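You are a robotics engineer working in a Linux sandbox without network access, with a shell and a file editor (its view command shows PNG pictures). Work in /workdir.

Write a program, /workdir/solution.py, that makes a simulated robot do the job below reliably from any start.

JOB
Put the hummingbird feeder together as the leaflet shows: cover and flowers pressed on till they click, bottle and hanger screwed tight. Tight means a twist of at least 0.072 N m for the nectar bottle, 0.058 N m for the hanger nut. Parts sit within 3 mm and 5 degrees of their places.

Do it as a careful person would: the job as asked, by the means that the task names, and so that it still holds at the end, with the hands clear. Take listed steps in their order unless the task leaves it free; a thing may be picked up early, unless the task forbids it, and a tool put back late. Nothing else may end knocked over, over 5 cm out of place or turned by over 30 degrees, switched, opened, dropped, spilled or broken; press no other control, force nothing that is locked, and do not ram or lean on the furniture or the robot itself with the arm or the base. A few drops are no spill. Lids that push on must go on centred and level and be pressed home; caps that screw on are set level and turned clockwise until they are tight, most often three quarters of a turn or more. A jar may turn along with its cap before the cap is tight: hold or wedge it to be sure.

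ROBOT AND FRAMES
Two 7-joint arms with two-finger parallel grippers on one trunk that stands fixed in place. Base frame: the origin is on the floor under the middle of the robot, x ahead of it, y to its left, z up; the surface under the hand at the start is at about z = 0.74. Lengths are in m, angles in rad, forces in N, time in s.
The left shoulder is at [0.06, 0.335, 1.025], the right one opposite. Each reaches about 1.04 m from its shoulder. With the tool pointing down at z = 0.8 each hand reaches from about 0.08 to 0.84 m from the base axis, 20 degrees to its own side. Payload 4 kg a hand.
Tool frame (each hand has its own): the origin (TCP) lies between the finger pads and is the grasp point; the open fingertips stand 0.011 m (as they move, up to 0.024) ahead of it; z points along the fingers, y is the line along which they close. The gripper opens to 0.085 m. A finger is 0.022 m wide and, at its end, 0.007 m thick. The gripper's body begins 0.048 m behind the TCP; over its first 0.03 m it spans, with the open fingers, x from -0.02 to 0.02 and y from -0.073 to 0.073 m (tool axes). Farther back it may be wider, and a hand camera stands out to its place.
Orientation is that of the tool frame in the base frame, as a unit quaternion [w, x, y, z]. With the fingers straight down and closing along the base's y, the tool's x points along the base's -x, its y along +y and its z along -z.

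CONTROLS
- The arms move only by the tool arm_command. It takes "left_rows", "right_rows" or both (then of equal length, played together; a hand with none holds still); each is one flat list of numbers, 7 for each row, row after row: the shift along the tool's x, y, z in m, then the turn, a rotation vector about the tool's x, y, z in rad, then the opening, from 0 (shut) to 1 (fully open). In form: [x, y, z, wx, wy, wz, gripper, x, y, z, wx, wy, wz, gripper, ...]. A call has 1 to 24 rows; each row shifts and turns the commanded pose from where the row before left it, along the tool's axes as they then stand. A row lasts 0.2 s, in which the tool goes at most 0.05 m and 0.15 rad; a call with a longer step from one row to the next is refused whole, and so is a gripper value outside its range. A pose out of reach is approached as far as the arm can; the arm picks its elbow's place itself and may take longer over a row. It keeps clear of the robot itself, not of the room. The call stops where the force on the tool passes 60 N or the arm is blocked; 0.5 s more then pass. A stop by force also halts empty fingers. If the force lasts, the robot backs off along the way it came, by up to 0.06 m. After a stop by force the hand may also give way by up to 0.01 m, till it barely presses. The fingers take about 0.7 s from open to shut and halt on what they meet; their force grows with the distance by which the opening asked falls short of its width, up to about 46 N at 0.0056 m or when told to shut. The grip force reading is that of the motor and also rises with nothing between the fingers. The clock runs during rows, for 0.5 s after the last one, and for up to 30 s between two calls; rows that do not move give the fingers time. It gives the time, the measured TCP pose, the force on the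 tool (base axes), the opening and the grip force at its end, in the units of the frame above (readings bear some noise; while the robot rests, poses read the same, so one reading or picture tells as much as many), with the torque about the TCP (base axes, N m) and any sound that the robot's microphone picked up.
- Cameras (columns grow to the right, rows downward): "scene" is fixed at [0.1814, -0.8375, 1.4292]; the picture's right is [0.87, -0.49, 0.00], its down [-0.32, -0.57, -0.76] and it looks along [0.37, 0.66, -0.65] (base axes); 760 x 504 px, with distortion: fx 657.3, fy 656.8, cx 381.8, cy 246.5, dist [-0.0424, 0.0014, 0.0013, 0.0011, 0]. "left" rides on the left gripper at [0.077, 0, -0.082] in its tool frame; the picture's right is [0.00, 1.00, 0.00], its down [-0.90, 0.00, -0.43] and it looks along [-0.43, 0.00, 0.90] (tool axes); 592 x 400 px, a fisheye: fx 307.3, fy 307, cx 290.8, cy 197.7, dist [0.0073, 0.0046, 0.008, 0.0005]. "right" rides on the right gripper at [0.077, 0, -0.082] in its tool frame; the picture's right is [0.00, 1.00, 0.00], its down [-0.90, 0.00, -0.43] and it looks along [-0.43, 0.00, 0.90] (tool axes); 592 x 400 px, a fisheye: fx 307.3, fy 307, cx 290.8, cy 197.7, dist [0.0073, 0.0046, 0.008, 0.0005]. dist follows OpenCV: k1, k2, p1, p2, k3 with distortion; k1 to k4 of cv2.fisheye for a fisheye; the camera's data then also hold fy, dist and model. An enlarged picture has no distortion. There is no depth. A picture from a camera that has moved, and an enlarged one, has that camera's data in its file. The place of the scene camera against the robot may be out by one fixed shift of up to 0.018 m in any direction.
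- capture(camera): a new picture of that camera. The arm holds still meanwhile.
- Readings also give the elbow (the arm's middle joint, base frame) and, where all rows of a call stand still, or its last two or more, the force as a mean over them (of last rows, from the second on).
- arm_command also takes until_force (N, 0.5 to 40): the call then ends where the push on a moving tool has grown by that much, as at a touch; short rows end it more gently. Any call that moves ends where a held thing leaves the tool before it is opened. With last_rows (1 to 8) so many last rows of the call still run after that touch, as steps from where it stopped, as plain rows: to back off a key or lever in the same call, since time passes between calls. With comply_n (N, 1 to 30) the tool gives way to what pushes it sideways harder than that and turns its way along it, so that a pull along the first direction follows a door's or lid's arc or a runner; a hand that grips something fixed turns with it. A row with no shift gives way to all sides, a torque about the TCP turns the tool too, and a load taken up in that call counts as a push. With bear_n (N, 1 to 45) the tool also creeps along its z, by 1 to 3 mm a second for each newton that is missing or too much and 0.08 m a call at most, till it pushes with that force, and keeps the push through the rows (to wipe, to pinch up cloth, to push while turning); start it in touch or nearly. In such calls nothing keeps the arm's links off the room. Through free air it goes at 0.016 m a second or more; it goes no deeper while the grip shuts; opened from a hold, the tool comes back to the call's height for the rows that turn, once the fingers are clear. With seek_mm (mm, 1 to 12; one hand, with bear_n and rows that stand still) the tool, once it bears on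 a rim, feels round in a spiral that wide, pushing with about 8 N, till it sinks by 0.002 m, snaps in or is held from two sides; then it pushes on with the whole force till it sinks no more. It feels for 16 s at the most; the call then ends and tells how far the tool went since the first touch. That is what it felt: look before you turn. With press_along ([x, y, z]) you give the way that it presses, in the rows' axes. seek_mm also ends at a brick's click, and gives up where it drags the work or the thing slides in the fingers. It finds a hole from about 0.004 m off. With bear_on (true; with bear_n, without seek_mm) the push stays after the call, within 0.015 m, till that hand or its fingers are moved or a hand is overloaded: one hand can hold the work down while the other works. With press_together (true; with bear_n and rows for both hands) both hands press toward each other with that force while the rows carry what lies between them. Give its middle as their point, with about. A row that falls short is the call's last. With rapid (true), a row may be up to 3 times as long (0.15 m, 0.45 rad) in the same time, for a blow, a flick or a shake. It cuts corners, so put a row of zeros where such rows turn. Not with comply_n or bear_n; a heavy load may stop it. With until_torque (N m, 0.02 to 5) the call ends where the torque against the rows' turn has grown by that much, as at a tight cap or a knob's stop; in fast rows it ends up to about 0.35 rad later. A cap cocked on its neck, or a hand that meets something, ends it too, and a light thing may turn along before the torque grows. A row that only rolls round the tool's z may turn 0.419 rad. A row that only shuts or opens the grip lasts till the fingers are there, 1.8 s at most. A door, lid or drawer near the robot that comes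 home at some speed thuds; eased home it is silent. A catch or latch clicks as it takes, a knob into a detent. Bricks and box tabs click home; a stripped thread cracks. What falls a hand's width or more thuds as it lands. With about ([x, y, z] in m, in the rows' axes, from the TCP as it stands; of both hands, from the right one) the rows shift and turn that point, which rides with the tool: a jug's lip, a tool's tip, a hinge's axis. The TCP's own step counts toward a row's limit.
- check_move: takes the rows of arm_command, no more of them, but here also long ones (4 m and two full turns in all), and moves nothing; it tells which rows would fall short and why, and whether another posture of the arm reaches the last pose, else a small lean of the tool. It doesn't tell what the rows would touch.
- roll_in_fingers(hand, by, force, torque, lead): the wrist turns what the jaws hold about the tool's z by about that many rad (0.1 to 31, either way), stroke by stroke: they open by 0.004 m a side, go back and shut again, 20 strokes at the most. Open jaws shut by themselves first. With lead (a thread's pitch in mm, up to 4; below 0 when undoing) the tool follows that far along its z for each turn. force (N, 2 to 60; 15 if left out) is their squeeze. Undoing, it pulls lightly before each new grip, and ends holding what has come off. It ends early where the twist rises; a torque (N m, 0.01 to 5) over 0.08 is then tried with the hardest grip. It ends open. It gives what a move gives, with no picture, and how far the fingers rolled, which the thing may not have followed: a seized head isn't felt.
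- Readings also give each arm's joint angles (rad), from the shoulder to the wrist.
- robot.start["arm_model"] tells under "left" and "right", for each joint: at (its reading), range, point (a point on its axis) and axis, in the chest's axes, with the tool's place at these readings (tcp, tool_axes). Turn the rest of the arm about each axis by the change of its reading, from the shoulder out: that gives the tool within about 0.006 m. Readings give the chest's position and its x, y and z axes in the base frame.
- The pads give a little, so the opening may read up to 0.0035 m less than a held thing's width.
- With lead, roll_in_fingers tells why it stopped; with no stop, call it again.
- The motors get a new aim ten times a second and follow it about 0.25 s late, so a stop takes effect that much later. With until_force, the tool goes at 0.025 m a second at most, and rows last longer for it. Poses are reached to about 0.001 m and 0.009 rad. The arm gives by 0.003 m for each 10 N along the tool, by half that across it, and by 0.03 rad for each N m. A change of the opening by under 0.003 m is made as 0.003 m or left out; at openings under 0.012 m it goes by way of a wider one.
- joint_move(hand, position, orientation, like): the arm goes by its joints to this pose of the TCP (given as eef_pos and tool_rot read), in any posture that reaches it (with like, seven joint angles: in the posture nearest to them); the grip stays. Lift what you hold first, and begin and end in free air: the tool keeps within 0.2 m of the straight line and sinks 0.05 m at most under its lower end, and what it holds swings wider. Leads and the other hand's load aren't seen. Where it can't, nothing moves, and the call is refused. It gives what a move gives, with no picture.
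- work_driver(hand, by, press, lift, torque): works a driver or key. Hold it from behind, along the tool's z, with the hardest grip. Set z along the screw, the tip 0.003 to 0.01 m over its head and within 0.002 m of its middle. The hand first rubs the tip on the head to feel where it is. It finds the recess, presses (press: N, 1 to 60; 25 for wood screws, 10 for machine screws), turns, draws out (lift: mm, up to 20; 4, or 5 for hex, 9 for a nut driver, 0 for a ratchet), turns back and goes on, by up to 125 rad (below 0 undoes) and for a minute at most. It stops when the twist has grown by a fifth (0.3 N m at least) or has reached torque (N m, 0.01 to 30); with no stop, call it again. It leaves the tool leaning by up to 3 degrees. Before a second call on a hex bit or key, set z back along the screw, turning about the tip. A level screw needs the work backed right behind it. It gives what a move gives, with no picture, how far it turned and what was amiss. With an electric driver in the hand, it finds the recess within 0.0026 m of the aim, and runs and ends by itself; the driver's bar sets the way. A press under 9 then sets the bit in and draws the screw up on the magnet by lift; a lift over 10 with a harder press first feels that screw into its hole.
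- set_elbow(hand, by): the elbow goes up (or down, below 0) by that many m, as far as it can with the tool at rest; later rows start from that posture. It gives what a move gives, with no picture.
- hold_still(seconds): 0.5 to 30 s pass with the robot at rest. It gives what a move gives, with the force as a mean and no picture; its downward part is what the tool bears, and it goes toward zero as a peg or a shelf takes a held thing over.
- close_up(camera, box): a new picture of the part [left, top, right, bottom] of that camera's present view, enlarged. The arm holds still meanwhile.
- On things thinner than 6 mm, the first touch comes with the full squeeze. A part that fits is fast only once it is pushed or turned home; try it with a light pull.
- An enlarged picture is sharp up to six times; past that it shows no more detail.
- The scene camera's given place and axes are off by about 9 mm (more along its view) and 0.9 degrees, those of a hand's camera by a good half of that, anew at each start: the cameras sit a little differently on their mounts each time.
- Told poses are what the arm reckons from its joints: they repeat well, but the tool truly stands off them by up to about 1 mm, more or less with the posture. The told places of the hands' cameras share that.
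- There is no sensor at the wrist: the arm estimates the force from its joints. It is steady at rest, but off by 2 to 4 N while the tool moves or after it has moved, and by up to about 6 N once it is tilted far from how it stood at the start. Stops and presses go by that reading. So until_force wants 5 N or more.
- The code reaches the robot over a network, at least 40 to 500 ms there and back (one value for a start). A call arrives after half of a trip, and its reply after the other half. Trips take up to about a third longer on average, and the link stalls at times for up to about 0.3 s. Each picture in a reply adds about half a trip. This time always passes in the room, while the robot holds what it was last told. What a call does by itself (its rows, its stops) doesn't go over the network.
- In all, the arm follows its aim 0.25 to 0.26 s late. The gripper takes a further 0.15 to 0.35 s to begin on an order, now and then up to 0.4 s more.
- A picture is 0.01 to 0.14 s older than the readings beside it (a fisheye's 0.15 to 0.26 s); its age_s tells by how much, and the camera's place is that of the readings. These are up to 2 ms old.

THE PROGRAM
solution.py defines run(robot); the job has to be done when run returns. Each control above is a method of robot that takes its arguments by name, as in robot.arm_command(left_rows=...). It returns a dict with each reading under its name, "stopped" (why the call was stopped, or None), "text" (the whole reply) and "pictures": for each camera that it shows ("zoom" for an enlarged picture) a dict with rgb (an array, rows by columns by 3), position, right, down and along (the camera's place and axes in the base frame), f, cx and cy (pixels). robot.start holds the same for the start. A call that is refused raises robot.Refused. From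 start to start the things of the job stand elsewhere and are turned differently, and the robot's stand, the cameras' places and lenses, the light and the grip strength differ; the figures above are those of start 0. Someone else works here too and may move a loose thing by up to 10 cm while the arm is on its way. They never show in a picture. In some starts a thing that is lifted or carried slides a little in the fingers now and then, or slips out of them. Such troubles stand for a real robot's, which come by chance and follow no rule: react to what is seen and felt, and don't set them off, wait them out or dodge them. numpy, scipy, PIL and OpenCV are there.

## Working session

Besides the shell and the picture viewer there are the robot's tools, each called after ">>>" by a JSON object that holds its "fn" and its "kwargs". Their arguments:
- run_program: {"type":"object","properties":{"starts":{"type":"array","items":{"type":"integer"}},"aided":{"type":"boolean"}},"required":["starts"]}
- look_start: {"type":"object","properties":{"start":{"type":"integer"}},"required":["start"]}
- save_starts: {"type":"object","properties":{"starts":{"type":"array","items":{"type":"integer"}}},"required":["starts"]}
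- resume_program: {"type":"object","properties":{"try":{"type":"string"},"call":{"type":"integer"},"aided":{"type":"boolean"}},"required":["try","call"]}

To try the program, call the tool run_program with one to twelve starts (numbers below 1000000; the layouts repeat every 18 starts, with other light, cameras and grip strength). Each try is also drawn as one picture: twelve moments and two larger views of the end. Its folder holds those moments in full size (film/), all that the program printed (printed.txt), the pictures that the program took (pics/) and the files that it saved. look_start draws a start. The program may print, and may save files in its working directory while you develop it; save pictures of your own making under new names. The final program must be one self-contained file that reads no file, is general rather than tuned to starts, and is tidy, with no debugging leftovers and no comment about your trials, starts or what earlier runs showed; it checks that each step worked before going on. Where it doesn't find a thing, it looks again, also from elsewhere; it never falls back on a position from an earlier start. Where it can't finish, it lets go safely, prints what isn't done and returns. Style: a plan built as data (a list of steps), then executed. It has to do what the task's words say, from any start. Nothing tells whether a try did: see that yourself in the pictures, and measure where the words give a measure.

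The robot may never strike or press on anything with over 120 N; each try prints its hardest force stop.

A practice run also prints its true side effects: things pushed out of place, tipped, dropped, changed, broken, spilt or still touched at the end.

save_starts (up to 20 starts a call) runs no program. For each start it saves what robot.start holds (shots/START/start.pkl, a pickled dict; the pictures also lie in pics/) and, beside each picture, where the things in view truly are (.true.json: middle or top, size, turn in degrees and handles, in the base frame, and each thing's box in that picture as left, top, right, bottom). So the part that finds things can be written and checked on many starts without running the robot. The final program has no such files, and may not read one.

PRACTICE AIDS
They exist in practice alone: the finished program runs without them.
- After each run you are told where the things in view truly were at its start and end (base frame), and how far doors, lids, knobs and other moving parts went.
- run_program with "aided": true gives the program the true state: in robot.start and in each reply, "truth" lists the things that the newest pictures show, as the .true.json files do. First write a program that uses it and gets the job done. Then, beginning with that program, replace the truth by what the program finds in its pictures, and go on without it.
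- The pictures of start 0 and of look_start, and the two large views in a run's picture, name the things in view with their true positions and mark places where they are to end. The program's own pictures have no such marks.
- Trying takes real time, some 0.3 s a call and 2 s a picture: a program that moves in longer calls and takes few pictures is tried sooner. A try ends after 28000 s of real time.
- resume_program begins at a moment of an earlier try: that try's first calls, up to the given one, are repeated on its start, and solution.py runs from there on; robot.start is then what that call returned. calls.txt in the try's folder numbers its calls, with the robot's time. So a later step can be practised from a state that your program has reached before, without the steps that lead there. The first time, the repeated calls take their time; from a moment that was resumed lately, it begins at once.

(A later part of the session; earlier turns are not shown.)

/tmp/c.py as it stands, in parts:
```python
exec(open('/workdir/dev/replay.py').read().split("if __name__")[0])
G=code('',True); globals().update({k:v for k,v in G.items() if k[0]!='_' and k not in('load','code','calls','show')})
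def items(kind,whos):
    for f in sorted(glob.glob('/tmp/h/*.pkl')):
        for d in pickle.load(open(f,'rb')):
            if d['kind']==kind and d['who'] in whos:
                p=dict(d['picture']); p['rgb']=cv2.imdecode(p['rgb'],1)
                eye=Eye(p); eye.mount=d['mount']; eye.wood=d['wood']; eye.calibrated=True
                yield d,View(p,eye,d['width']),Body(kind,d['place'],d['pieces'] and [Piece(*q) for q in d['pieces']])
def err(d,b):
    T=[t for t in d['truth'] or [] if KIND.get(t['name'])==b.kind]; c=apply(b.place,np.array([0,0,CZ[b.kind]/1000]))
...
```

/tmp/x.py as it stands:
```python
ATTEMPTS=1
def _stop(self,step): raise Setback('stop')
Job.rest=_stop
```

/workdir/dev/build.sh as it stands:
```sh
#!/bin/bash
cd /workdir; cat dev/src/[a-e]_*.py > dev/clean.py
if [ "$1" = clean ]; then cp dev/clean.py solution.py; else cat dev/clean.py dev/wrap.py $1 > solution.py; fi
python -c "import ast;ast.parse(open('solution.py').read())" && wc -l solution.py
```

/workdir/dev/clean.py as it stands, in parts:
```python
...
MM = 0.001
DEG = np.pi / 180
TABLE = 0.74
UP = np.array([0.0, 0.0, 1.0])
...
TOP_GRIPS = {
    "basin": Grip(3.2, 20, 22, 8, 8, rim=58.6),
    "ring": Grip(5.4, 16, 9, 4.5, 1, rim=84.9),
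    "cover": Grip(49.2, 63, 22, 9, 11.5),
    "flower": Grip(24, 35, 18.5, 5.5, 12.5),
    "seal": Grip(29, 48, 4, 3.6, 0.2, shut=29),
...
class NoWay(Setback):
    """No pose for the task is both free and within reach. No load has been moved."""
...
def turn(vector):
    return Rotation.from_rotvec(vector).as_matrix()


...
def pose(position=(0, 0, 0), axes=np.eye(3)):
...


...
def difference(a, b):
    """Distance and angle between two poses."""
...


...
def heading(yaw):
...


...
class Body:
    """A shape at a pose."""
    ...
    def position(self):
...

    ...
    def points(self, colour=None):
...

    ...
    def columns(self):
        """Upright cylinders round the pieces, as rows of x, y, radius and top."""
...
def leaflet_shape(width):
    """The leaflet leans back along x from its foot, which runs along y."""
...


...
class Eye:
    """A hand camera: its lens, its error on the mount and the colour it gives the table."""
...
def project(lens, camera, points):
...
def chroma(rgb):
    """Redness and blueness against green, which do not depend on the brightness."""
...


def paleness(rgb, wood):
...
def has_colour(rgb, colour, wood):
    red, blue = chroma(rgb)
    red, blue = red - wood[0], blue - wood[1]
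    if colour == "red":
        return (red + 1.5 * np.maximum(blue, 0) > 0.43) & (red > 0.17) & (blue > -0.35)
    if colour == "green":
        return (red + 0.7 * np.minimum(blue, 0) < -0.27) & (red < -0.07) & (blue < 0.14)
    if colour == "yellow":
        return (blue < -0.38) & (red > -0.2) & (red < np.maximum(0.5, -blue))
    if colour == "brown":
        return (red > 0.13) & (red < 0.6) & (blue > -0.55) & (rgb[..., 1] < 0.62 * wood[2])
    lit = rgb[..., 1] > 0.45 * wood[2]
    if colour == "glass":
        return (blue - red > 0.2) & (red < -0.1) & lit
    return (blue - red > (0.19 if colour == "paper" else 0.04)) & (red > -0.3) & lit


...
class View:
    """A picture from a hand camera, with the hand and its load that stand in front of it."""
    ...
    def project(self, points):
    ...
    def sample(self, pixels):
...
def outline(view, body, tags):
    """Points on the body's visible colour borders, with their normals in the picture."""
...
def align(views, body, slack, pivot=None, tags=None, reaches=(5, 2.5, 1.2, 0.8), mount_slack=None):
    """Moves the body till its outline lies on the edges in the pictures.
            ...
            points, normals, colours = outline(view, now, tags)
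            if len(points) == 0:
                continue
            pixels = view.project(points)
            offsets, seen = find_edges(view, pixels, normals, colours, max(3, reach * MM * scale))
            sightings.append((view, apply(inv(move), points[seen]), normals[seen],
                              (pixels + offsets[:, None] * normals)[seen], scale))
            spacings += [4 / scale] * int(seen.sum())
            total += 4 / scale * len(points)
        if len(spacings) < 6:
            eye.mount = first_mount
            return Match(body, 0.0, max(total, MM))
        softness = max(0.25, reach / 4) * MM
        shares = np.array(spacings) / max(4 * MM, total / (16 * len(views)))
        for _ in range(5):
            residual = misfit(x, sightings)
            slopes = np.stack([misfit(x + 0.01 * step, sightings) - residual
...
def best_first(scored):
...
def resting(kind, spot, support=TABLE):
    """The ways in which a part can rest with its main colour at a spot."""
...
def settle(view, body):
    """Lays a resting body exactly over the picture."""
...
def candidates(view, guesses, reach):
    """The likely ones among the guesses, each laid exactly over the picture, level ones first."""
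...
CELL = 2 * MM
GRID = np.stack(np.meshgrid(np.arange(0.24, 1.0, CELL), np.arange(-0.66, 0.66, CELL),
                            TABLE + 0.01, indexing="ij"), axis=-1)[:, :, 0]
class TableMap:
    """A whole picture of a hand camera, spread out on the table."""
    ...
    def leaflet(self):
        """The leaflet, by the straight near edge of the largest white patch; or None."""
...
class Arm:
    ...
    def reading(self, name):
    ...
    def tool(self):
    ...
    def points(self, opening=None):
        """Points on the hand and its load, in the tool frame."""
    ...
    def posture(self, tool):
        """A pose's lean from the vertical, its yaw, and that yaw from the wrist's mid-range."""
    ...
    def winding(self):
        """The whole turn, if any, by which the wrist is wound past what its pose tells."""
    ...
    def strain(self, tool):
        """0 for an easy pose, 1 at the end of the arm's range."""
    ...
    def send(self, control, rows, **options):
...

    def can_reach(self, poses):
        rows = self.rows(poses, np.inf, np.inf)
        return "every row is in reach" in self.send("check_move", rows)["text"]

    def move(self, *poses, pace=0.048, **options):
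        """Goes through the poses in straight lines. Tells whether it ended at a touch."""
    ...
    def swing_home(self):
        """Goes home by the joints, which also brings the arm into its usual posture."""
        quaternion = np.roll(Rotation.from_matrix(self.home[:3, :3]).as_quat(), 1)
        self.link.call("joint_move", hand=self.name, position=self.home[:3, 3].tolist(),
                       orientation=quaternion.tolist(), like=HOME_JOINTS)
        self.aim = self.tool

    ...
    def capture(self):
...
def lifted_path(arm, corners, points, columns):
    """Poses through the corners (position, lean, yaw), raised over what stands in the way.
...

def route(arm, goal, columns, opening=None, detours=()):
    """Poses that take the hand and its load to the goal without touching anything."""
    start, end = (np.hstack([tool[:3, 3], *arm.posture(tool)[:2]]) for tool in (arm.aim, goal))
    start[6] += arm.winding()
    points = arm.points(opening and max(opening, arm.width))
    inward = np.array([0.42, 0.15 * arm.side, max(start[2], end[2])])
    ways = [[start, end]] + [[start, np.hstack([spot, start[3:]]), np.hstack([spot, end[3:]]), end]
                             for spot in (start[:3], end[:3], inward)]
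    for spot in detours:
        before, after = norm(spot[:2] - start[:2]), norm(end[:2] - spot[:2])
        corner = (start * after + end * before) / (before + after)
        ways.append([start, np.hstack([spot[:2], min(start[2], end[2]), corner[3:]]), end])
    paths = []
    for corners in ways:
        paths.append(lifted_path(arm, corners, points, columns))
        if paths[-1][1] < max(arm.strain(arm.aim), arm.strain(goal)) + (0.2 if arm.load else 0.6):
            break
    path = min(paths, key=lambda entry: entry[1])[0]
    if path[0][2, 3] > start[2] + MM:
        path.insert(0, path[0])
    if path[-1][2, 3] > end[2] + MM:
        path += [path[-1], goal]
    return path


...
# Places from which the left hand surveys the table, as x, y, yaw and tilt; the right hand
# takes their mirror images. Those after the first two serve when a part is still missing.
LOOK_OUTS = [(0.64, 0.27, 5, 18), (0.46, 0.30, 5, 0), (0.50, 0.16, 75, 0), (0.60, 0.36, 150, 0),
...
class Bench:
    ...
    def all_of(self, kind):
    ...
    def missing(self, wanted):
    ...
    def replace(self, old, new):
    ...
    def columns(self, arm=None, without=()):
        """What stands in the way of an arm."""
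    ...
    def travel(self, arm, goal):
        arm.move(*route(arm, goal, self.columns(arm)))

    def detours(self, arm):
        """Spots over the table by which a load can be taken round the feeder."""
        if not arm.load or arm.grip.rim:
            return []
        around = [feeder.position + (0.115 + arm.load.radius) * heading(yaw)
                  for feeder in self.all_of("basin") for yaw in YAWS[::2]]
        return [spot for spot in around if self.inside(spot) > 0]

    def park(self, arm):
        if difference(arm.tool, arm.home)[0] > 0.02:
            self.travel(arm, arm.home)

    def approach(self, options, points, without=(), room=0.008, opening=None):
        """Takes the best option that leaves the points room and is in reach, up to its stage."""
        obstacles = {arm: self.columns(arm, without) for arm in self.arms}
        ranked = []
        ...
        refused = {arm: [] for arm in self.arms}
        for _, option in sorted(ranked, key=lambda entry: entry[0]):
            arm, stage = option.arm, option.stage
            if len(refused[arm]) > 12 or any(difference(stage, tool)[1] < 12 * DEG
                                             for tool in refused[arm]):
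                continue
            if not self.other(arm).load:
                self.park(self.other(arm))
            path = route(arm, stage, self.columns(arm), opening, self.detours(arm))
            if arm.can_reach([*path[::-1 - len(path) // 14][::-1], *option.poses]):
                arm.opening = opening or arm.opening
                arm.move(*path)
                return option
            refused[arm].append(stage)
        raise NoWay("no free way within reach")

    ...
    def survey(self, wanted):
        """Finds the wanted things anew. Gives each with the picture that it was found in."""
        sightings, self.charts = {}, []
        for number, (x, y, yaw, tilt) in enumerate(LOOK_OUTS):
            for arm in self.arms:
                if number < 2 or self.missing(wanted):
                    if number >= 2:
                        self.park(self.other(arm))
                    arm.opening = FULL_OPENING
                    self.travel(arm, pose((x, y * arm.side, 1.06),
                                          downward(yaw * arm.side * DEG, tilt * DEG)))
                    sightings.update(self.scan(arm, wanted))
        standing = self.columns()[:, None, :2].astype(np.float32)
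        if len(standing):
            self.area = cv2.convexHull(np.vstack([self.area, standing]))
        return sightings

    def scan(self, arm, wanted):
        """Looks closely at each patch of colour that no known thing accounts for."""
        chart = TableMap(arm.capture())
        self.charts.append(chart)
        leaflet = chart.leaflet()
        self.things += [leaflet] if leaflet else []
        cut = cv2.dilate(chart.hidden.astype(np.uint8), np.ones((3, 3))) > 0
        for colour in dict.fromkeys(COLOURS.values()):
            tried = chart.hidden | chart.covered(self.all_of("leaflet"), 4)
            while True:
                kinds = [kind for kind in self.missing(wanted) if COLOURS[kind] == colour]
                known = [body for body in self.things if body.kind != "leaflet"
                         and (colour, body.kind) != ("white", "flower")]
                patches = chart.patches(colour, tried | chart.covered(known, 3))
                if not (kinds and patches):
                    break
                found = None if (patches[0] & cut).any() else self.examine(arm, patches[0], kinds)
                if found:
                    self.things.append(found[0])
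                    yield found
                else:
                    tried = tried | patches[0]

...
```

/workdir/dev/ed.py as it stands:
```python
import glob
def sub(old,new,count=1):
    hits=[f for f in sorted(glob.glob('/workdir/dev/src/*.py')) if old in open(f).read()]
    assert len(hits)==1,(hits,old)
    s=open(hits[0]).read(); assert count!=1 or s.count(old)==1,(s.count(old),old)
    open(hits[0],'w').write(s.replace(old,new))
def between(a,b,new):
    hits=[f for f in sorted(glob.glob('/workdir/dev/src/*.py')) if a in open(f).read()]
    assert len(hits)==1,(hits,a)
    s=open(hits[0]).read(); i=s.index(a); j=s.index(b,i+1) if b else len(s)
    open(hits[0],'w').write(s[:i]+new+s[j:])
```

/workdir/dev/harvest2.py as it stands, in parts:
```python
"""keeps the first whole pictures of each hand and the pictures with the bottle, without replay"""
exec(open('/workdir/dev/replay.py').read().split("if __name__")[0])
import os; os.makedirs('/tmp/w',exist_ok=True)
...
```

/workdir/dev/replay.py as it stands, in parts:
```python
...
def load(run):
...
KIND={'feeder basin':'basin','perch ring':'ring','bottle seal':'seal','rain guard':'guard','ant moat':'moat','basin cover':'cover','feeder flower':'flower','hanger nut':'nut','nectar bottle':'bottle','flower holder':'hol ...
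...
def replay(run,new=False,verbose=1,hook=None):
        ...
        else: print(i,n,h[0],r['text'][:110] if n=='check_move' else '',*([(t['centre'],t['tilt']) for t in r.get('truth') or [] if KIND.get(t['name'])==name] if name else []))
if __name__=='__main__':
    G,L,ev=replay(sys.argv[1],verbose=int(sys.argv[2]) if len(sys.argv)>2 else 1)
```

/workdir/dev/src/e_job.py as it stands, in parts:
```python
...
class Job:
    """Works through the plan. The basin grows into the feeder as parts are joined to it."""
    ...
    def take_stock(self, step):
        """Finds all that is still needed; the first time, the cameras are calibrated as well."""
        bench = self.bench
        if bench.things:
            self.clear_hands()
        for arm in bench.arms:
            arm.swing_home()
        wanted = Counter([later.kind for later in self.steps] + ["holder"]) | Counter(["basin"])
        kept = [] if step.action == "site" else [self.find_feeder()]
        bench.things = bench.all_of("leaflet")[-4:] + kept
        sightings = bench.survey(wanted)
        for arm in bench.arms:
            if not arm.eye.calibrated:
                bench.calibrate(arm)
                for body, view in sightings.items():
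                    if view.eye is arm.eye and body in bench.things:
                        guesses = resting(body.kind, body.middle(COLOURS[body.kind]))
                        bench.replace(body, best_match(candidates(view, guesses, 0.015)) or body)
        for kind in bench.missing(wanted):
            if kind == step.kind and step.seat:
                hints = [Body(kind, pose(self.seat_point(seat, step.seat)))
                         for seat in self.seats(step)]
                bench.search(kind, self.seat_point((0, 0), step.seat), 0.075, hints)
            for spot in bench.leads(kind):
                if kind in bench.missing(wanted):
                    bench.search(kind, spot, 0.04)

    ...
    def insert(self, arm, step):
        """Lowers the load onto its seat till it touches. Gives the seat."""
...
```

View /tmp/m.png

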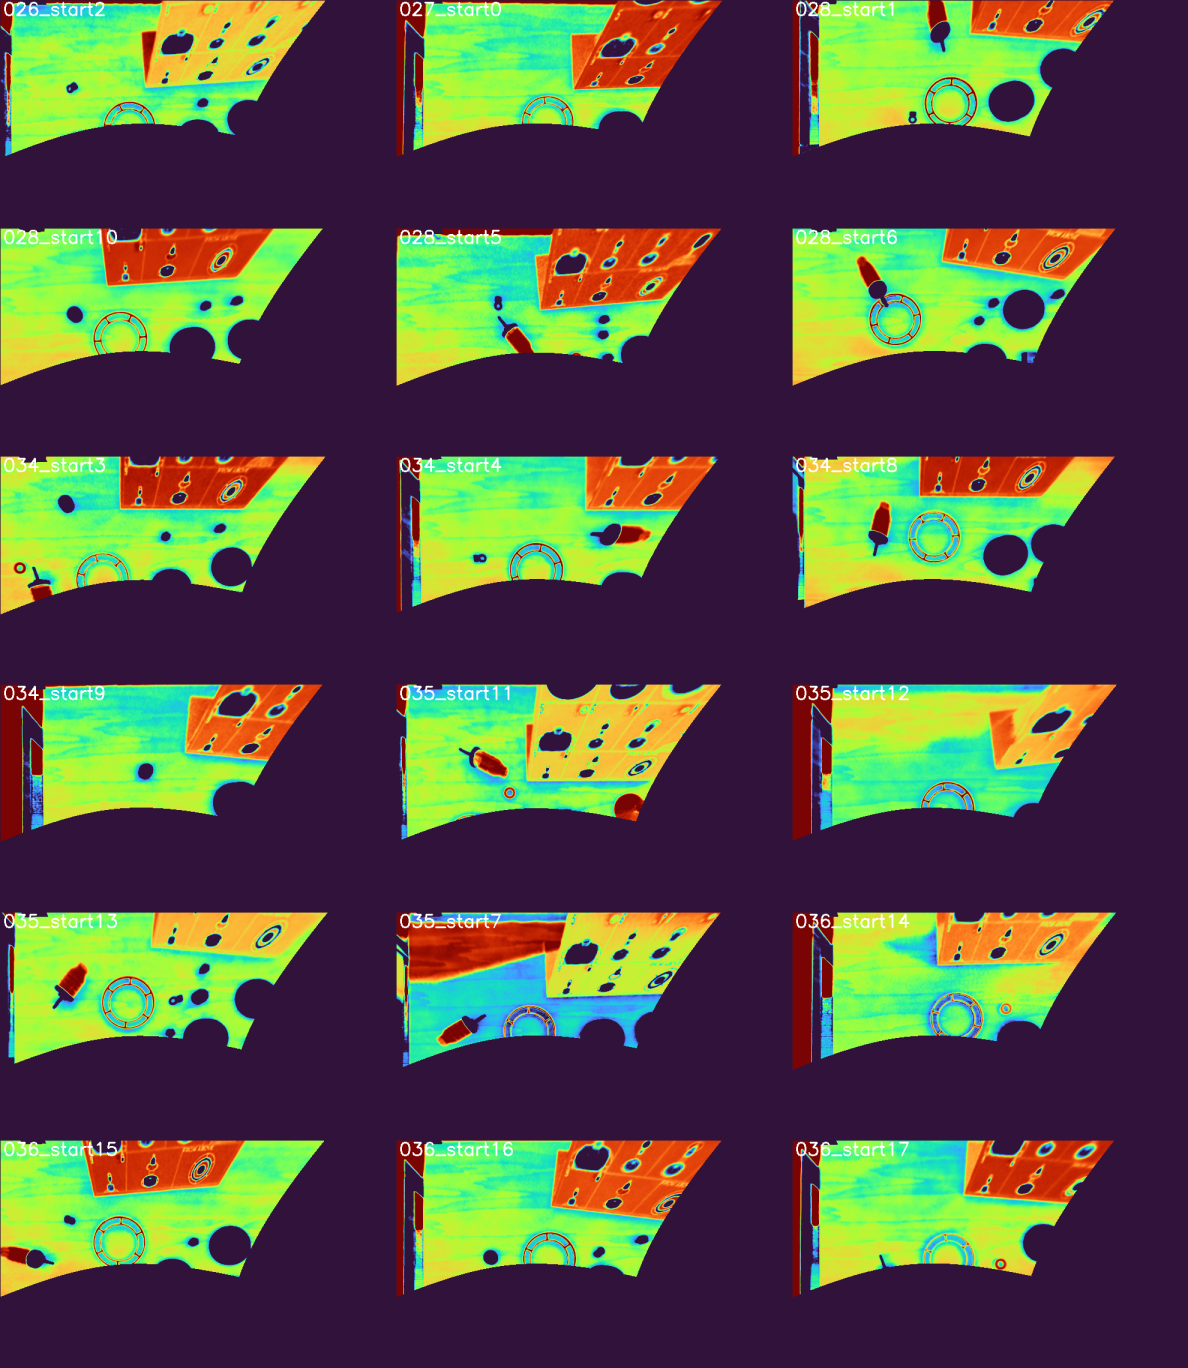

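```bash
cd /workdir; cat > /tmp/e.py <<'E'
exec(open('/workdir/dev/ed.py').read())
between('    def leaflet(self):',None,'''    def leaflet(self):
        """The leaflet, by the straight edge where printed paper rises from the table; or None."""
        wood = self.view.eye.wood
        pale = np.where(self.hidden, np.nan, paleness(self.rgb, wood))
        before, behind = np.roll(pale, 3, axis=0), np.roll(pale, -3, axis=0)
        red = has_colour(self.rgb, "red", wood) & ~self.hidden
        printed = cv2.dilate(red.astype(np.uint8), np.ones((45, 71)), anchor=(35, 0)) > 0
        edge = GRID[(behind - before > 0.06) & (before > -0.2) & (behind > -0.02) & printed]
        lines = []
        for yaw in np.arange(-20, 20.1, 0.5) * DEG:
            depth = np.round(edge @ heading(yaw) / CELL).astype(int)
            middle = np.convolve(np.bincount(depth, minlength=5), np.ones(5), "same").argmax()
            lines.append((edge[abs(depth - middle) <= 2], yaw))
        foot, yaw = max(lines, key=lambda line: len(line[0]))
        foot = foot[np.argsort(foot[:, 1])]
        foot = max(np.split(foot, 1 + np.flatnonzero(np.diff(foot[:, 1]) > 0.05)), key=len)
        if len(foot) * CELL / 5 < 0.12:
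            return None
        return Body("leaflet", pose([*foot[0, :2], TABLE], turn(yaw * UP)),
                    leaflet_shape(norm(foot[-1] - foot[0])))

''')
E
python /tmp/e.py; dev/build.sh; cat > /tmp/a.py <<'E'
exec(open('/tmp/c.py').read())
ims=[]
for f in sorted(glob.glob('/tmp/w/*.pkl')):
    D=pickle.load(open(f,'rb')); eyes={}; s=D[0]['run']+' '
    for d in D:
        p=dict(d['picture']); p['rgb']=cv2.imdecode(p['rgb'],1)
        eye=eyes.setdefault(d['hand'],Eye(p)); ch=TableMap(View(p,eye,d['width']))
        lf=ch.leaflet(); s+=f"| {d['hand'][0]} "+(f"{lf.position[0]:.2f},{lf.position[1]:+.2f},w{lf.points()[:,1].max()-lf.points()[:,1].min():.2f},{np.degrees(np.arctan2(lf.place[1,0],lf.place[0,0])):+3.0f} " if lf else '--                   ')
    T=[t for d in D for t in d['truth'] or [] if t['name']=='leaflet']
    print(s,T[0]['centre'][:2] if T else '')
E
python /tmp/a.py
cat > /tmp/b.py <<'E'
exec(open('/tmp/c.py').read())
seen=Counter()
for d,v,b in items('bottle',('examine','locate','measure','take_stock')):
    if d['tags'] is not None or seen[d['run'],d['who']]>=2: continue
    m=align([v],b,(8,8,5,3,3,8),reaches=(9,5,2.5,1.2,0.8)); e=err(d,m.body)
    if e is None or norm(e)>8: continue
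    seen[d['run'],d['who']]+=1
    pts,n,c=outline(v,m.body,None); k=c=='glass'
    if k.sum()<20: continue
    px=v.project(pts[k]); i,o=v.sample((px-3*n[k])[None])[0],v.sample((px+3*n[k])[None])[0]; w=v.eye.wood
    q=lambda x:np.round(np.percentile(x,[15,50,85]),2)
    print(d['run'][4:],d['who'][:4],d['n'],f"{m.found/(m.found+m.missed):.2f}",'pale in',q(paleness(i,w)),'red in',q(chroma(i)[0]-w[0]),'step',q(paleness(i,w)-paleness(o,w)),'lit',q(i[:,1]/w[2])[0])
E
python /tmp/b.py
```

```text
1830 solution.py
026_start2 | l 0.74,-0.24,w0.43, +4 | r 0.74,-0.25,w0.43, +4 | l 0.73,-0.24,w0.29, +4 | r 0.72,-0.04,w0.21, +4  [0.827, -0.033]
027_start0 | l 0.71,-0.22,w0.30, +2 | r 0.72,-0.36,w0.43, +3 | l 0.71,-0.32,w0.39, +2 | r 0.72,-0.35,w0.16, +2  [0.81, -0.142]
028_start1 | l 0.86,-0.31,w0.39, -4 | r 0.85,-0.35,w0.44, -5 | l --                   | r 0.85,-0.35,w0.24, -6  [0.974, -0.153]
028_start10 | l 0.84,-0.14,w0.46, +4 | r 0.83,-0.09,w0.41, +2 | l 0.82,+0.16,w0.15, +2 | r 0.81,+0.05,w0.26, +0  [0.921, 0.098]
028_start5 | l 0.77,-0.25,w0.45, +6 | r 0.77,-0.22,w0.43, +6 | l 0.76,-0.24,w0.29, +6 | r 0.74,-0.02,w0.23, +4  [0.855, -0.026]
028_start6 | l 0.83,-0.26,w0.45, -8 | r 0.83,-0.26,w0.46,-10 | l --                   | r --                    [0.961, -0.069]
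034_start3 | l 0.83,-0.17,w0.43, +0 | r 0.82,-0.17,w0.41, +0 | l --                   | r 0.81,+0.03,w0.23, -2  [0.922, 0.036]
034_start4 | l 0.83,-0.29,w0.32, +1 | r 0.82,-0.39,w0.42, +0 | l 0.83,-0.38,w0.28, +0 | r 0.80,-0.39,w0.24, -2  [0.912, -0.184]
034_start8 | l 0.87,-0.18,w0.42, +0 | r 0.85,-0.17,w0.40, -1 | l 0.39,-0.02,w0.19, -0 | r 0.38,-0.03,w0.20, +0  
034_start9 | l 0.75,-0.23,w0.29, -5 | r 0.73,-0.38,w0.44, -6 | l 0.74,-0.33,w0.35, -4 | r 0.72,-0.37,w0.18, -7  [0.847, -0.171]
035_start11 | l 0.68,-0.19,w0.42, +0 | r 0.68,-0.20,w0.43, +0 | l 0.68,-0.20,w0.28, +0 | r 0.68,-0.04,w0.26, +0  [0.777, 0.016]
035_start12 | l 0.75,-0.24,w0.24, +7 | r 0.77,-0.43,w0.45, +7 | l 0.76,-0.34,w0.34, +7 | r 0.77,-0.43,w0.29, +6  [0.839, -0.214]
035_start13 | l 0.85,-0.27,w0.44, -5 | r 0.85,-0.24,w0.35, -6 | l --                   | r --                    [0.966, -0.057]
035_start7 | l --                   | r --                   | l 0.73,-0.26,w0.31, +2 | r --                    [0.812, -0.054]
036_start14 | l 0.84,-0.23,w0.41, +2 | r 0.83,-0.23,w0.42, +0 | l 0.35,-0.12,w0.19, +0 | r 0.35,-0.11,w0.19, -0  [0.929, -0.039]
036_start15 | l 0.85,-0.08,w0.45, +6 | r 0.83,-0.04,w0.36, +4 | l 0.83,+0.15,w0.22, +6 | r 0.81,+0.09,w0.26, +4  [0.926, 0.153]
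036_start16 | l 0.74,-0.23,w0.40, -6 | r 0.73,-0.27,w0.45, -6 | l 0.73,-0.29,w0.32, -6 | r 0.75,+0.03,w0.16, -6  [0.849, -0.075]
036_start17 | l 0.79,-0.26,w0.36, -4 | r 0.78,-0.34,w0.44, -5 | l 0.35,-0.20,w0.48, +0 | r 0.35,-0.21,w0.44, -0  [0.9, -0.139]
start10 exam 19 0.72 pale in [-0.18  0.3   0.35] red in [-0.25 -0.23  0.24] step [0.15 0.24 0.36] lit 0.52
start10 exam 35 0.20 pale in [0.03 0.26 0.35] red in [-0.26 -0.2  -0.01] step [0.01 0.07 0.23] lit 0.59
start10 take 45 0.65 pale in [0.13 0.23 0.31] red in [-0.23 -0.19  0.04] step [0.09 0.12 0.54] lit 0.48
start10 loca 356 0.83 pale in [0.15 0.22 0.26] red in [-0.19 -0.16 -0.12] step [0.03 0.11 0.14] lit 0.69
start5 exam 6 0.71 pale in [0.04 0.22 0.26] red in [-0.19 -0.17  0.08] step [0.13 0.17 0.37] lit 0.46
start5 take 6 0.72 pale in [0.04 0.22 0.26] red in [-0.19 -0.17  0.07] step [0.13 0.18 0.35] lit 0.46
start5 loca 295 0.76 pale in [0.14 0.19 0.24] red in [-0.19 -0.14 -0.11] step [0.04 0.12 0.15] lit 0.64
start6 exam 7 0.66 pale in [0.13 0.19 0.29] red in [-0.18 -0.13 -0.11] step [-0.01  0.08  0.18] lit 0.62
start6 take 7 0.66 pale in [0.13 0.2  0.29] red in [-0.18 -0.14 -0.11] step [-0.01  0.08  0.17] lit 0.63
start6 exam 290 0.72 pale in [0.14 0.21 0.33] red in [-0.23 -0.15 -0.11] step [-0.02  0.09  0.21] lit 0.57
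start6 loca 375 0.77 pale in [0.15 0.22 0.3 ] red in [-0.19 -0.15 -0.11] step [-0.01  0.11  0.15] lit 0.61
start1 exam 7 0.76 pale in [0.22 0.31 0.51] red in [-0.33 -0.21 -0.15] step [0.04 0.17 0.32] lit 0.6
start1 take 7 0.75 pale in [0.22 0.31 0.5 ] red in [-0.33 -0.21 -0.15] step [0.04 0.18 0.32] lit 0.6
start3 exam 7 0.65 pale in [0.1  0.26 0.3 ] red in [-0.22 -0.2   0.01] step [0.13 0.18 0.29] lit 0.51
start3 take 7 0.67 pale in [0.1  0.26 0.3 ] red in [-0.22 -0.2  -0.01] step [0.13 0.17 0.3 ] lit 0.52
start3 loca 291 0.76 pale in [0.15 0.2  0.26] red in [-0.18 -0.14 -0.1 ] step [0.03 0.11 0.15] lit 0.69
start4 exam 6 0.62 pale in [0.15 0.22 0.28] red in [-0.2  -0.15 -0.11] step [0.06 0.15 0.2 ] lit 0.6
start4 exam 17 0.58 pale in [0.09 0.24 0.29] red in [-0.21 -0.18  0.04] step [0.13 0.17 0.69] lit 0.53
start4 take 25 0.68 pale in [0.16 0.22 0.27] red in [-0.19 -0.16 -0.12] step [0.05 0.12 0.16] lit 0.57
start4 loca 324 0.81 pale in [0.15 0.23 0.28] red in [-0.2  -0.16 -0.12] step [0.03 0.13 0.18] lit 0.62
start9 exam 34 0.73 pale in [-0.2   0.22  0.3 ] red in [-0.22 -0.17  0.28] step [0.15 0.21 0.45] lit 0.49
start9 take 34 0.72 pale in [-0.19  0.22  0.3 ] red in [-0.22 -0.17  0.27] step [0.15 0.2  0.47] lit 0.5
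start9 exam 133 0.73 pale in [-0.19  0.22  0.29] red in [-0.22 -0.17  0.28] step [0.15 0.2  0.47] lit 0.49
start9 loca 352 0.72 pale in [0.12 0.19 0.25] red in [-0.19 -0.13 -0.1 ] step [0.02 0.11 0.16] lit 0.69
start11 exam 8 0.52 pale in [-0.03  0.16  0.25] red in [-0.21 -0.17  0.08] step [0.09 0.16 0.63] lit 0.53
start11 exam 71 0.53 pale in [-0.04  0.19  0.23] red in [-0.23 -0.16  0.06] step [0.06 0.12 0.58] lit 0.43
start11 take 116 0.64 pale in [-0.46  0.17  0.21] red in [-0.2  -0.17  0.56] step [0.11 0.13 0.26] lit 0.43
start11 loca 368 0.68 pale in [0.1  0.18 0.21] red in [-0.18 -0.17 -0.1 ] step [0.01 0.11 0.16] lit 0.67
start12 exam 48 0.82 pale in [0.2  0.23 0.27] red in [-0.22 -0.19 -0.15] step [0.13 0.16 0.21] lit 0.72
start12 take 48 0.84 pale in [0.21 0.23 0.27] red in [-0.22 -0.19 -0.15] step [0.13 0.16 0.21] lit 0.72
start12 loca 318 0.81 pale in [0.16 0.21 0.27] red in [-0.21 -0.17 -0.12] step [0.03 0.13 0.16] lit 0.68
start13 exam 7 0.71 pale in [0.16 0.21 0.27] red in [-0.24 -0.22 -0.14] step [0.15 0.19 0.25] lit 0.48
start13 take 7 0.70 pale in [0.16 0.21 0.27] red in [-0.24 -0.22 -0.14] step [0.15 0.19 0.25] lit 0.48
start13 exam 184 0.68 pale in [0.16 0.21 0.27] red in [-0.24 -0.22 -0.14] step [0.14 0.2  0.26] lit 0.53
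start13 loca 413 0.71 pale in [0.14 0.18 0.22] red in [-0.19 -0.17 -0.12] step [0.03 0.1  0.14] lit 0.56
start7 exam 7 0.75 pale in [0.16 0.21 0.38] red in [-0.27 -0.18 -0.14] step [0.06 0.14 0.36] lit 0.67
start7 take 7 0.75 pale in [0.16 0.22 0.38] red in [-0.27 -0.18 -0.14] step [0.06 0.14 0.36] lit 0.66
start7 exam 193 0.76 pale in [0.16 0.21 0.38] red in [-0.26 -0.18 -0.14] step [0.05 0.14 0.36] lit 0.69
start8 exam 7 0.78 pale in [0.18 0.24 0.36] red in [-0.25 -0.19 -0.14] step [0.09 0.18 0.29] lit 0.52
start8 take 7 0.79 pale in [0.19 0.25 0.35] red in [-0.24 -0.19 -0.15] step [0.1  0.17 0.28] lit 0.52
start8 exam 118 0.78 pale in [0.18 0.24 0.35] red in [-0.24 -0.19 -0.15] step [0.09 0.16 0.27] lit 0.54
start8 loca 390 0.72 pale in [0.12 0.24 0.29] red in [-0.21 -0.19 -0.  ] step [0.07 0.13 0.33] lit 0.49
start14 exam 37 0.61 pale in [-0.35  0.17  0.25] red in [-0.22 -0.17  0.36] step [0.14 0.22 0.31] lit 0.38
start14 take 37 0.62 pale in [-0.37  0.17  0.25] red in [-0.22 -0.17  0.37] step [0.14 0.23 0.31] lit 0.39
start14 exam 351 0.53 pale in [0.03 0.12 0.21] red in [-0.2  -0.13 -0.09] step [0.05 0.15 0.22] lit 0.56
start14 loca 544 0.71 pale in [0.03 0.14 0.24] red in [-0.21 -0.14 -0.08] step [0.04 0.13 0.27] lit 0.5
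start15 exam 6 0.58 pale in [0.13 0.18 0.32] red in [-0.21 -0.13 -0.1 ] step [0.03 0.1  0.2 ] lit 0.65
start15 loca 296 0.81 pale in [0.15 0.21 0.3 ] red in [-0.21 -0.15 -0.12] step [0.04 0.12 0.17] lit 0.6
start16 exam 21 0.66 pale in [-0.06  0.24  0.3 ] red in [-0.22 -0.19  0.14] step [0.14 0.2  0.93] lit 0.55
start16 take 21 0.66 pale in [-0.04  0.25  0.3 ] red in [-0.22 -0.19  0.14] step [0.14 0.2  0.96] lit 0.55
start16 loca 296 0.80 pale in [0.15 0.21 0.27] red in [-0.22 -0.15 -0.11] step [0.03 0.11 0.15] lit 0.79
start16 exam 325 0.54 pale in [0.04 0.27 0.31] red in [-0.23 -0.21  0.09] step [0.08 0.16 1.28] lit 0.62
start16 loca 348 0.79 pale in [0.2  0.26 0.31] red in [-0.23 -0.19 -0.14] step [0.05 0.11 0.2 ] lit 0.56
start17 exam 21 0.70 pale in [-0.04  0.2   0.22] red in [-0.16 -0.14  0.12] step [0.05 0.13 0.56] lit 0.63
start17 exam 41 0.61 pale in [-0.14  0.19  0.23] red in [-0.17 -0.13  0.15] step [0.06 0.11 0.83] lit 0.59
start17 take 50 0.71 pale in [0.15 0.2  0.23] red in [-0.16 -0.13 -0.11] step [0.07 0.1  0.13] lit 0.85
start17 loca 295 0.67 pale in [0.13 0.18 0.23] red in [-0.15 -0.11 -0.09] step [0.04 0.08 0.12] lit 0.79
```

```bash
cd /workdir; cat > /tmp/e.py <<'E'
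exec(open('/workdir/dev/ed.py').read())
sub('''        pale = np.where(self.hidden, np.nan, paleness(self.rgb, wood))
''','''        lit = (self.rgb[..., 1] > 0.5 * wood[2]) & ~self.hidden
        pale = np.where(lit, paleness(self.rgb, wood), np.nan)
''')
sub("(before > -0.2) & (behind > -0.02) & printed]","(before > -0.3) & printed]")
sub('''    return (blue - red > (0.19 if colour == "paper" else 0.04)) & (red > -0.3) & lit''','''    return (blue - red > 0.04) & (red > -0.3) & lit''')
E
python /tmp/e.py; dev/build.sh; python /tmp/a.py
cat > /tmp/b.py <<'E'
exec(open('/tmp/c.py').read())
hc0,ib0=G['has_colour'],G['is_border']
def variant(p0,r0,l0,step):
    def hc(rgb,colour,wood):
        if colour!='glass': return hc0(rgb,colour,wood)
        red,blue=chroma(rgb); red,blue=red-wood[0],blue-wood[1]
        return (blue-red>p0)&(red<r0)&(rgb[...,1]>l0*wood[2])
    def ib(i,o,colour,wood):
        if colour!='glass' or step is None: return ib0(i,o,colour,wood)
        return hc(i,colour,wood)&(paleness(i,wood)-paleness(o,wood)>step)
    G['has_colour'],G['is_border']=hc,ib
seen=Counter(); C=[]
for d,v,b in items('bottle',('examine','locate')):
    if d['tags'] is not None or seen[d['run'],d['who']]>=4: continue
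    m=align([v],b,(8,8,5,3,3,8),reaches=(9,5,2.5,1.2,0.8)); e=err(d,m.body)
    if e is None or norm(e)>8 or b.tilt<1: continue
    seen[d['run'],d['who']]+=1; C.append((d,v,b))
print(len(C))
for var in [(0.2,-0.1,0.45,None),(0.14,-0.08,0.35,None),(0.1,-0.07,0.35,0.05),(0.1,-0.07,0.35,0.03),(0.06,-0.07,0.3,0.03),(0.13,-0.09,0.35,0.03)]:
    variant(*var); S=[];E=[]
    for d,v,b in C:
        m=settle(v,b); S.append(m.found/(m.found+m.missed))
        if d['who']=='locate': E.append(norm(err(d,m.body)[:2]))
    print(var,'share',np.round(np.percentile(S,[0,10,50,90]),2),'err',np.round(np.percentile(E,[50,90,100]),1))
E
python /tmp/b.py
```

```text
1831 solution.py
026_start2 | l 0.74,-0.24,w0.43, +4 | r 0.74,-0.25,w0.43, +4 | l 0.73,-0.24,w0.30, +4 | r 0.71,-0.04,w0.21, +4  [0.827, -0.033]
027_start0 | l 0.71,-0.22,w0.30, +2 | r 0.73,-0.36,w0.43, +3 | l 0.71,-0.32,w0.39, +2 | r 0.72,-0.35,w0.16, +2  [0.81, -0.142]
028_start1 | l 0.86,-0.31,w0.39, -4 | r 0.85,-0.35,w0.44, -5 | l --                   | r 0.85,-0.35,w0.24, -6  [0.974, -0.153]
028_start10 | l 0.84,-0.14,w0.46, +4 | r 0.83,-0.09,w0.41, +2 | l 0.82,+0.16,w0.15, +2 | r 0.81,+0.05,w0.26, +0  [0.921, 0.098]
028_start5 | l 0.77,-0.25,w0.45, +6 | r 0.77,-0.22,w0.43, +6 | l 0.76,-0.24,w0.30, +6 | r 0.74,-0.02,w0.22, +3  [0.855, -0.026]
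028_start6 | l 0.83,-0.26,w0.45, -8 | r 0.83,-0.26,w0.46,-10 | l --                   | r --                    [0.961, -0.069]
034_start3 | l 0.83,-0.17,w0.43, +0 | r 0.82,-0.17,w0.41, +0 | l --                   | r 0.81,+0.03,w0.23, -2  [0.922, 0.036]
034_start4 | l 0.83,-0.29,w0.32, +1 | r 0.82,-0.39,w0.42, +0 | l 0.83,-0.38,w0.28, +0 | r 0.80,-0.39,w0.24, -2  [0.912, -0.184]
034_start8 | l 0.87,-0.18,w0.42, +0 | r 0.85,-0.17,w0.40, -1 | l 0.39,-0.02,w0.19, +0 | r 0.38,-0.03,w0.20, +0  
034_start9 | l 0.75,-0.23,w0.29, -4 | r 0.73,-0.38,w0.44, -6 | l 0.74,-0.33,w0.34, -4 | r 0.49,-0.43,w0.16, +0  [0.847, -0.171]
035_start11 | l 0.68,-0.19,w0.42, +0 | r 0.68,-0.20,w0.42, +0 | l 0.68,-0.20,w0.28, +0 | r 0.67,-0.04,w0.26, +0  [0.777, 0.016]
035_start12 | l 0.74,-0.23,w0.23, +7 | r 0.77,-0.43,w0.45, +7 | l 0.76,-0.34,w0.34, +7 | r 0.76,-0.43,w0.29, +7  [0.839, -0.214]
035_start13 | l 0.85,-0.27,w0.44, -5 | r 0.85,-0.24,w0.35, -6 | l --                   | r --                    [0.966, -0.057]
035_start7 | l 0.73,-0.23,w0.39, +2 | r 0.73,-0.27,w0.44, +2 | l 0.72,-0.26,w0.32, +2 | r 0.71,-0.04,w0.21, +2  [0.812, -0.054]
036_start14 | l 0.84,-0.23,w0.41, +2 | r 0.83,-0.23,w0.42, +0 | l --                   | r 0.35,-0.11,w0.19, -0  [0.929, -0.039]
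036_start15 | l 0.85,-0.08,w0.45, +6 | r 0.82,-0.04,w0.36, +4 | l 0.83,+0.15,w0.22, +6 | r 0.81,+0.09,w0.26, +4  [0.926, 0.153]
036_start16 | l 0.74,-0.23,w0.40, -6 | r 0.73,-0.27,w0.45, -6 | l 0.74,-0.29,w0.32, -5 | r 0.75,+0.03,w0.16, -6  [0.849, -0.075]
036_start17 | l 0.79,-0.26,w0.36, -4 | r 0.78,-0.34,w0.44, -5 | l 0.35,-0.20,w0.47, +0 | r 0.35,-0.21,w0.44, +0  [0.9, -0.139]
57
(0.2, -0.1, 0.45, None) share [0.1  0.49 0.67 0.81] err [0.7 1.6 1.9]
(0.14, -0.08, 0.35, None) share [0.1  0.5  0.71 0.84] err [0.6 1.7 1.9]
(0.1, -0.07, 0.35, 0.05) share [0.15 0.45 0.69 0.82] err [0.9 1.8 2. ]
(0.1, -0.07, 0.35, 0.03) share [0.16 0.42 0.69 0.83] err [0.9 1.8 1.8]
(0.06, -0.07, 0.3, 0.03) share [0.16 0.44 0.68 0.81] err [1.1 1.8 2.1]
(0.13, -0.09, 0.35, 0.03) share [0.16 0.41 0.7  0.84] err [0.8 1.7 1.9]
```

```bash
cd /workdir; cat > /tmp/e.py <<'E'
exec(open('/workdir/dev/ed.py').read())
sub('''    lit = rgb[..., 1] > 0.45 * wood[2]
    if colour == "glass":
        return (blue - red > 0.2) & (red < -0.1) & lit
    return (blue - red > 0.04) & (red > -0.3) & lit''','''    if colour == "glass":
        return (blue - red > 0.15) & (red < -0.08) & (rgb[..., 1] > 0.35 * wood[2])
    return (blue - red > 0.04) & (red > -0.3) & (rgb[..., 1] > 0.45 * wood[2])''')
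sub('''            total += 4 / scale * len(points)''','''            total += 4 / scale * np.sum(seen | (colours != "glass"))''')
sub('''        """The leaflet, by the straight edge where printed paper rises from the table; or None."""''','''        """The leaflet, if it is in view, by the edge where printed paper rises from the table."""''')
sub('''            return None
        return Body("leaflet", pose([*foot[0, :2], TABLE], turn(yaw * UP)),
                    leaflet_shape(norm(foot[-1] - foot[0])))''','''            return []
        return [Body("leaflet", pose([*foot[0, :2], TABLE], turn(yaw * UP)),
                     leaflet_shape(norm(foot[-1] - foot[0])))]''')
sub('''                    sightings.update(self.scan(arm, wanted))''','''                    self.charts.append(TableMap(arm.capture()))
                    if number == 0:
                        self.things += self.charts[-1].leaflet()
                    sightings.update(self.scan(arm, self.charts[-1], wanted))''')
sub('''    def scan(self, arm, wanted):''','''    def scan(self, arm, chart, wanted):''')
sub('''        chart = TableMap(arm.capture())
        self.charts.append(chart)
        leaflet = chart.leaflet()
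        self.things += [leaflet] if leaflet else []
''','')
sub('bench.all_of("leaflet")[-4:]','bench.all_of("leaflet")[-2:]')
sub('''# takes their mirror images. Those after the first two serve when a part is still missing.''','''# takes their mirror images. The first shows the far side with the leaflet, the second the near
# side; the others serve when a part is still missing.''')
E
python /tmp/e.py; dev/build.sh
cat > /tmp/b.py <<'E'
exec(open('/tmp/c.py').read())
seen=Counter(); S=[];W=[]
for d,v,b in items('bottle',('examine','locate')):
    if d['tags'] is not None or seen[d['run'],d['who']]>=6: continue
    seen[d['run'],d['who']]+=1
    T=[t for t in d['truth'] or [] if KIND.get(t['name'])=='bottle']
    spot=b.middle('red'); ms=candidates(v,resting('bottle',spot),0.03)
    for m in ms:
        e=err(d,m.body); s=m.found/(m.found+m.missed)
        (S if e is not None and norm(e)<9 else W).append((round(s,2),round(m.found*1000),d['run'],d['n'],None if e is None else round(norm(e))))
print(len(S),sorted(S)[:10],np.median([s[0] for s in S])); print(len(W),sorted(W)[-8:])
E
python /tmp/b.py
```

```text
1830 solution.py
60 [(np.float64(0.37), 331, '036_start16', 330, 2), (np.float64(0.55), 266, '036_start16', 325, 2), (np.float64(0.61), 429, '034_start4', 234, 1), (np.float64(0.61), 437, '034_start4', 6, 1), (np.float64(0.62), 368, '036_start16', 344, 2), (np.float64(0.63), 399, '036_start15', 6, 2), (np.float64(0.65), 331, '034_start4', 17, 2), (np.float64(0.66), 287, '036_start14', 351, 2), (np.float64(0.66), 336, '036_start16', 348, 1), (np.float64(0.66), 401, '034_start3', 7, 1)] 0.79
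24 [(np.float64(0.19), 41, '034_start3', 302, 69), (np.float64(0.2), 43, '035_start8', 401, 69), (np.float64(0.21), 44, '036_start15', 306, 66), (np.float64(0.21), 48, '034_start9', 6, 607), (np.float64(0.23), 52, '034_start9', 124, 503), (np.float64(0.24), 59, '035_start12', 6, 629), (np.float64(0.25), 56, '034_start9', 6, 590), (np.float64(0.28), 71, '035_start11', 89, 136)]
```

```bash
cd /workdir; cat > /tmp/e.py <<'E'
exec(open('/workdir/dev/ed.py').read())
# routes
sub('''def route(arm, goal, columns, opening=None, detours=()):
    """Poses that take the hand and its load to the goal without touching anything."""''','''def routes(arm, goal, columns, opening=None, detours=()):
    """Paths that take the hand and its load to the goal without touching anything, best first."""''')
between('''    paths = []
    for corners in ways:''',None,'''    easy, others = max(arm.strain(arm.aim), arm.strain(goal)) + (0.2 if arm.load else 0.6), []
    for corners in ways:
        path, cost = lifted_path(arm, corners, points, columns)
        if path[0][2, 3] > start[2] + MM:
            path.insert(0, path[0])
        if path[-1][2, 3] > end[2] + MM:
            path += [path[-1], goal]
        if cost < easy:
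            yield path
        else:
            others.append((-cost, path))
    yield from (path for _, path in best_first(others))

''')
sub('''    def can_reach(self, poses):
        rows = self.rows(poses, np.inf, np.inf)
''','''    def can_reach(self, path, beyond=()):
        rows = self.rows([*path[::-1 - len(path) // 14][::-1], *beyond], np.inf, np.inf)
''')
sub('''        arm.move(*route(arm, goal, self.columns(arm)))
''','''        for path in routes(arm, goal, self.columns(arm)):
            if arm.can_reach(path):
                return arm.move(*path)
        raise NoWay(f"the {arm.name} arm finds no way")
''')
sub('''        if difference(arm.tool, arm.home)[0] > 0.02:
            self.travel(arm, arm.home)
''','''        if difference(arm.tool, arm.home)[0] > 0.02:
            try:
                self.travel(arm, arm.home)
            except NoWay:
                arm.swing_home()
''')
sub('''            path = route(arm, stage, self.columns(arm), opening, self.detours(arm))
            if arm.can_reach([*path[::-1 - len(path) // 14][::-1], *option.poses]):
''','''            path = next(routes(arm, stage, self.columns(arm), opening, self.detours(arm)))
            if arm.can_reach(path, option.poses):
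''')
E
python /tmp/e.py; dev/build.sh; cat > /tmp/t.py <<'E'

def _probe(robot):
    job=Job(robot); b=job.bench; L,R=b.arms
    b.things=[t for t in b.things if t.kind!='nut']
    R.load=Body('nut',pose((0,0,0.04),turn([np.pi,0,0]))); R.grip=TOP_GRIPS['nut']; R.opening=0
    print(np.round(L.reading('joint angles'),2), L.posture(L.aim), L.winding())
    for path in routes(L,L.home,b.columns(L)):
        rows=L.rows(path[::-1 - len(path) // 14][::-1], np.inf, np.inf)
        print(len(path),max(map(L.strain,path)),L.send('check_move',rows)['text'][:400])
    b.park(L); print(L.tool[:3,3],np.round(L.reading('joint angles'),2))
_run=_probe
E
cat /tmp/state15.py /tmp/t.py > /tmp/x.py; dev/build.sh /tmp/x.py
```

```text
1836 solution.py
1857 solution.py
```

>>> {"fn": "resume_program", "kwargs": {"try": "036_start15", "call": 433, "aided": true}}

```text
start 15: the program ran to its end; ended at 878 s after 9 calls; force stops 0; side effects: hum hanger is still touched; picture: runs/037_start15/film.png
truly, at the start (base frame, m): feeder basin middle [0.533, 0.092, 0.754], turned 0.0 degrees; perch ring middle [0.653, 0.269, 0.747], turned -95.0 degrees; bottle seal middle [0.404, 0.206, 0.744], turned 24.0 degrees; rain guard middle [0.459, -0.362, 0.757], turned 18.0 degrees; ant moat middle [0.5, 0.234, 0.75], turned 86.0 degrees; basin cover middle [0.643, -0.102, 0.756], turned 41.0 degrees; feeder flower middle [0.387, 0.019, 0.751], turned -10.0 degrees; feeder flower middle [0.471, -0.019, 0.751], turned 110.0 degrees; feeder flower middle [0.398, -0.1, 0.751], turned 149.0 degrees; feeder flower middle [0.405, 0.142, 0.751], turned 127.0 degrees; feeder flower middle [0.598, -0.307, 0.751], turned 133.0 degrees; feeder flower middle [0.651, 0.026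, 0.751], turned -98.0 degrees; nectar bottle middle [0.599, 0.558, 0.769], turned 76.0 degrees; hanger nut middle [0.733, 0.442, 0.748], turned 151.0 degrees; flower holder middle [0.485, -0.145, 0.749], turned -90.0 degrees
truly, at the end (base frame, m): feeder basin middle [0.625, 0.188, 0.754], turned 142.0 degrees; perch ring middle [0.625, 0.188, 0.753], turned 60.0 degrees; bottle seal middle [0.626, 0.189, 0.776], turned 161.0 degrees; rain guard middle [0.625, 0.188, 0.899], turned -18.0 degrees; ant moat middle [0.625, 0.189, 0.926], turned -3.0 degrees; basin cover middle [0.625, 0.188, 0.777], turned -172.0 degrees; feeder flower middle [0.581, 0.182, 0.772], turned 93.0 degrees; feeder flower middle [0.642, 0.23, 0.772], turned -109.0 degrees; feeder flower middle [0.597, 0.224, 0.772], turned -93.0 degrees; feeder flower middle [0.608, 0.147, 0.772], turned -95.0 degrees; feeder flower middle [0.653, 0.153, 0.772], turned -78.0 degrees; feeder flower middle [0.67, 0.195, 0.772], turned 35.0 degrees; nectar bottle middle [0.625, 0.188, 0.862], turned -105.0 degrees; hanger nut middle [0.502, -0.099, 1.019], turned 60.0 degrees; flower holder middle [0.485, -0.145, 0.749], turned -90.0 degrees
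[ 1.44  1.42  0.31  2.29 -1.1  -2.05 -0.71] (array([-0.9938188 , -1.71906676,  0.        ]), np.float64(2.619680656546086), np.float64(0.9394456698805627)) -1.1102230246251565e-16
37 2.549238002666185 left hand would fall short: row 2, 3, 4, 5, 6, 7, 8, 9, 10, 11, 12, 13 (row 2: joint 4, 6 at its end (1 is at the shoulder); short by 0.021 m and 0.0 rad; another posture of the arm reaches the last pose)
23 3.5434680478869924 left hand would fall short: row 2, 3, 4, 5, 6, 7, 8, 9, 10, 11, 12 (row 2: joint 4, 6 at its end (1 is at the shoulder); short by 0.004 m and 0.017 rad; another posture of the arm reaches the last pose)
37 3.6832961966504736 left hand would fall short: row 2, 3, 4, 5, 6, 7, 8, 9, 10, 11, 12, 13 (row 2: joint 4, 6 at its end (1 is at the shoulder); short by 0.024 m and 0.0 rad; another posture of the arm reaches the last pose)
37 3.262630189941365 left hand would fall short: row 8, 9, 10, 11, 12, 13 (row 8: joint 6, 7 at its end (1 is at the shoulder); short by 0.185 m and 0.14 rad; another posture of the arm reaches the last pose)
[0.3799 0.4597 1.0599] [-0.91  0.13 -0.59  1.7   0.07  1.34  1.88]
calls 9 time 878.0
```

```bash
cd /workdir; ls runs | tail -3; cat runs/037_start15/calls.txt | tail -10; grep -n "def routes\|def travel\|def park\|def can_reach" dev/src/*.py; cat > /tmp/a.py <<'E'
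exec(open('/workdir/dev/replay.py').read().split("if __name__")[0])
d,L=load('037_start15')
for n,k,r in L: print(n, r if isinstance(r,str) else r['text'][:260].replace('\n',' | ') if n=='joint_move' else '')
E
python /tmp/a.py
```

```text
036_start17
036_start7
037_start15
433 861.6 s arm_command
434 862.2 s check_move
435 862.6 s check_move
436 863.1 s check_move
437 863.7 s check_move
438 864.2 s check_move
439 864.8 s check_move
440 865.4 s check_move
441 865.9 s check_move
442 878.0 s joint_move
dev/src/c_arm.py:108:    def can_reach(self, path, beyond=()):
dev/src/c_arm.py:239:def routes(arm, goal, columns, opening=None, detours=()):
dev/src/d_bench.py:107:    def travel(self, arm, goal):
dev/src/d_bench.py:121:    def park(self, arm):
start 
check_move 
check_move 
check_move 
check_move 
check_move 
check_move 
check_move 
check_move 
joint_move time_s: 878.0 | left_eef_pos: [0.3799, 0.4597, 1.0599] | left_tool_rot: [0.002, 0.707, -0.707, 0.001] | left_contact_force: [-0.3, 3.1, 0.7] | left_wrist_torque: [-0.34, -0.21, -0.11] | left_gripper_width: 0.0349 | left_finger_force: 0.1 | left_joint angles: [-0.909, 0.133,
```

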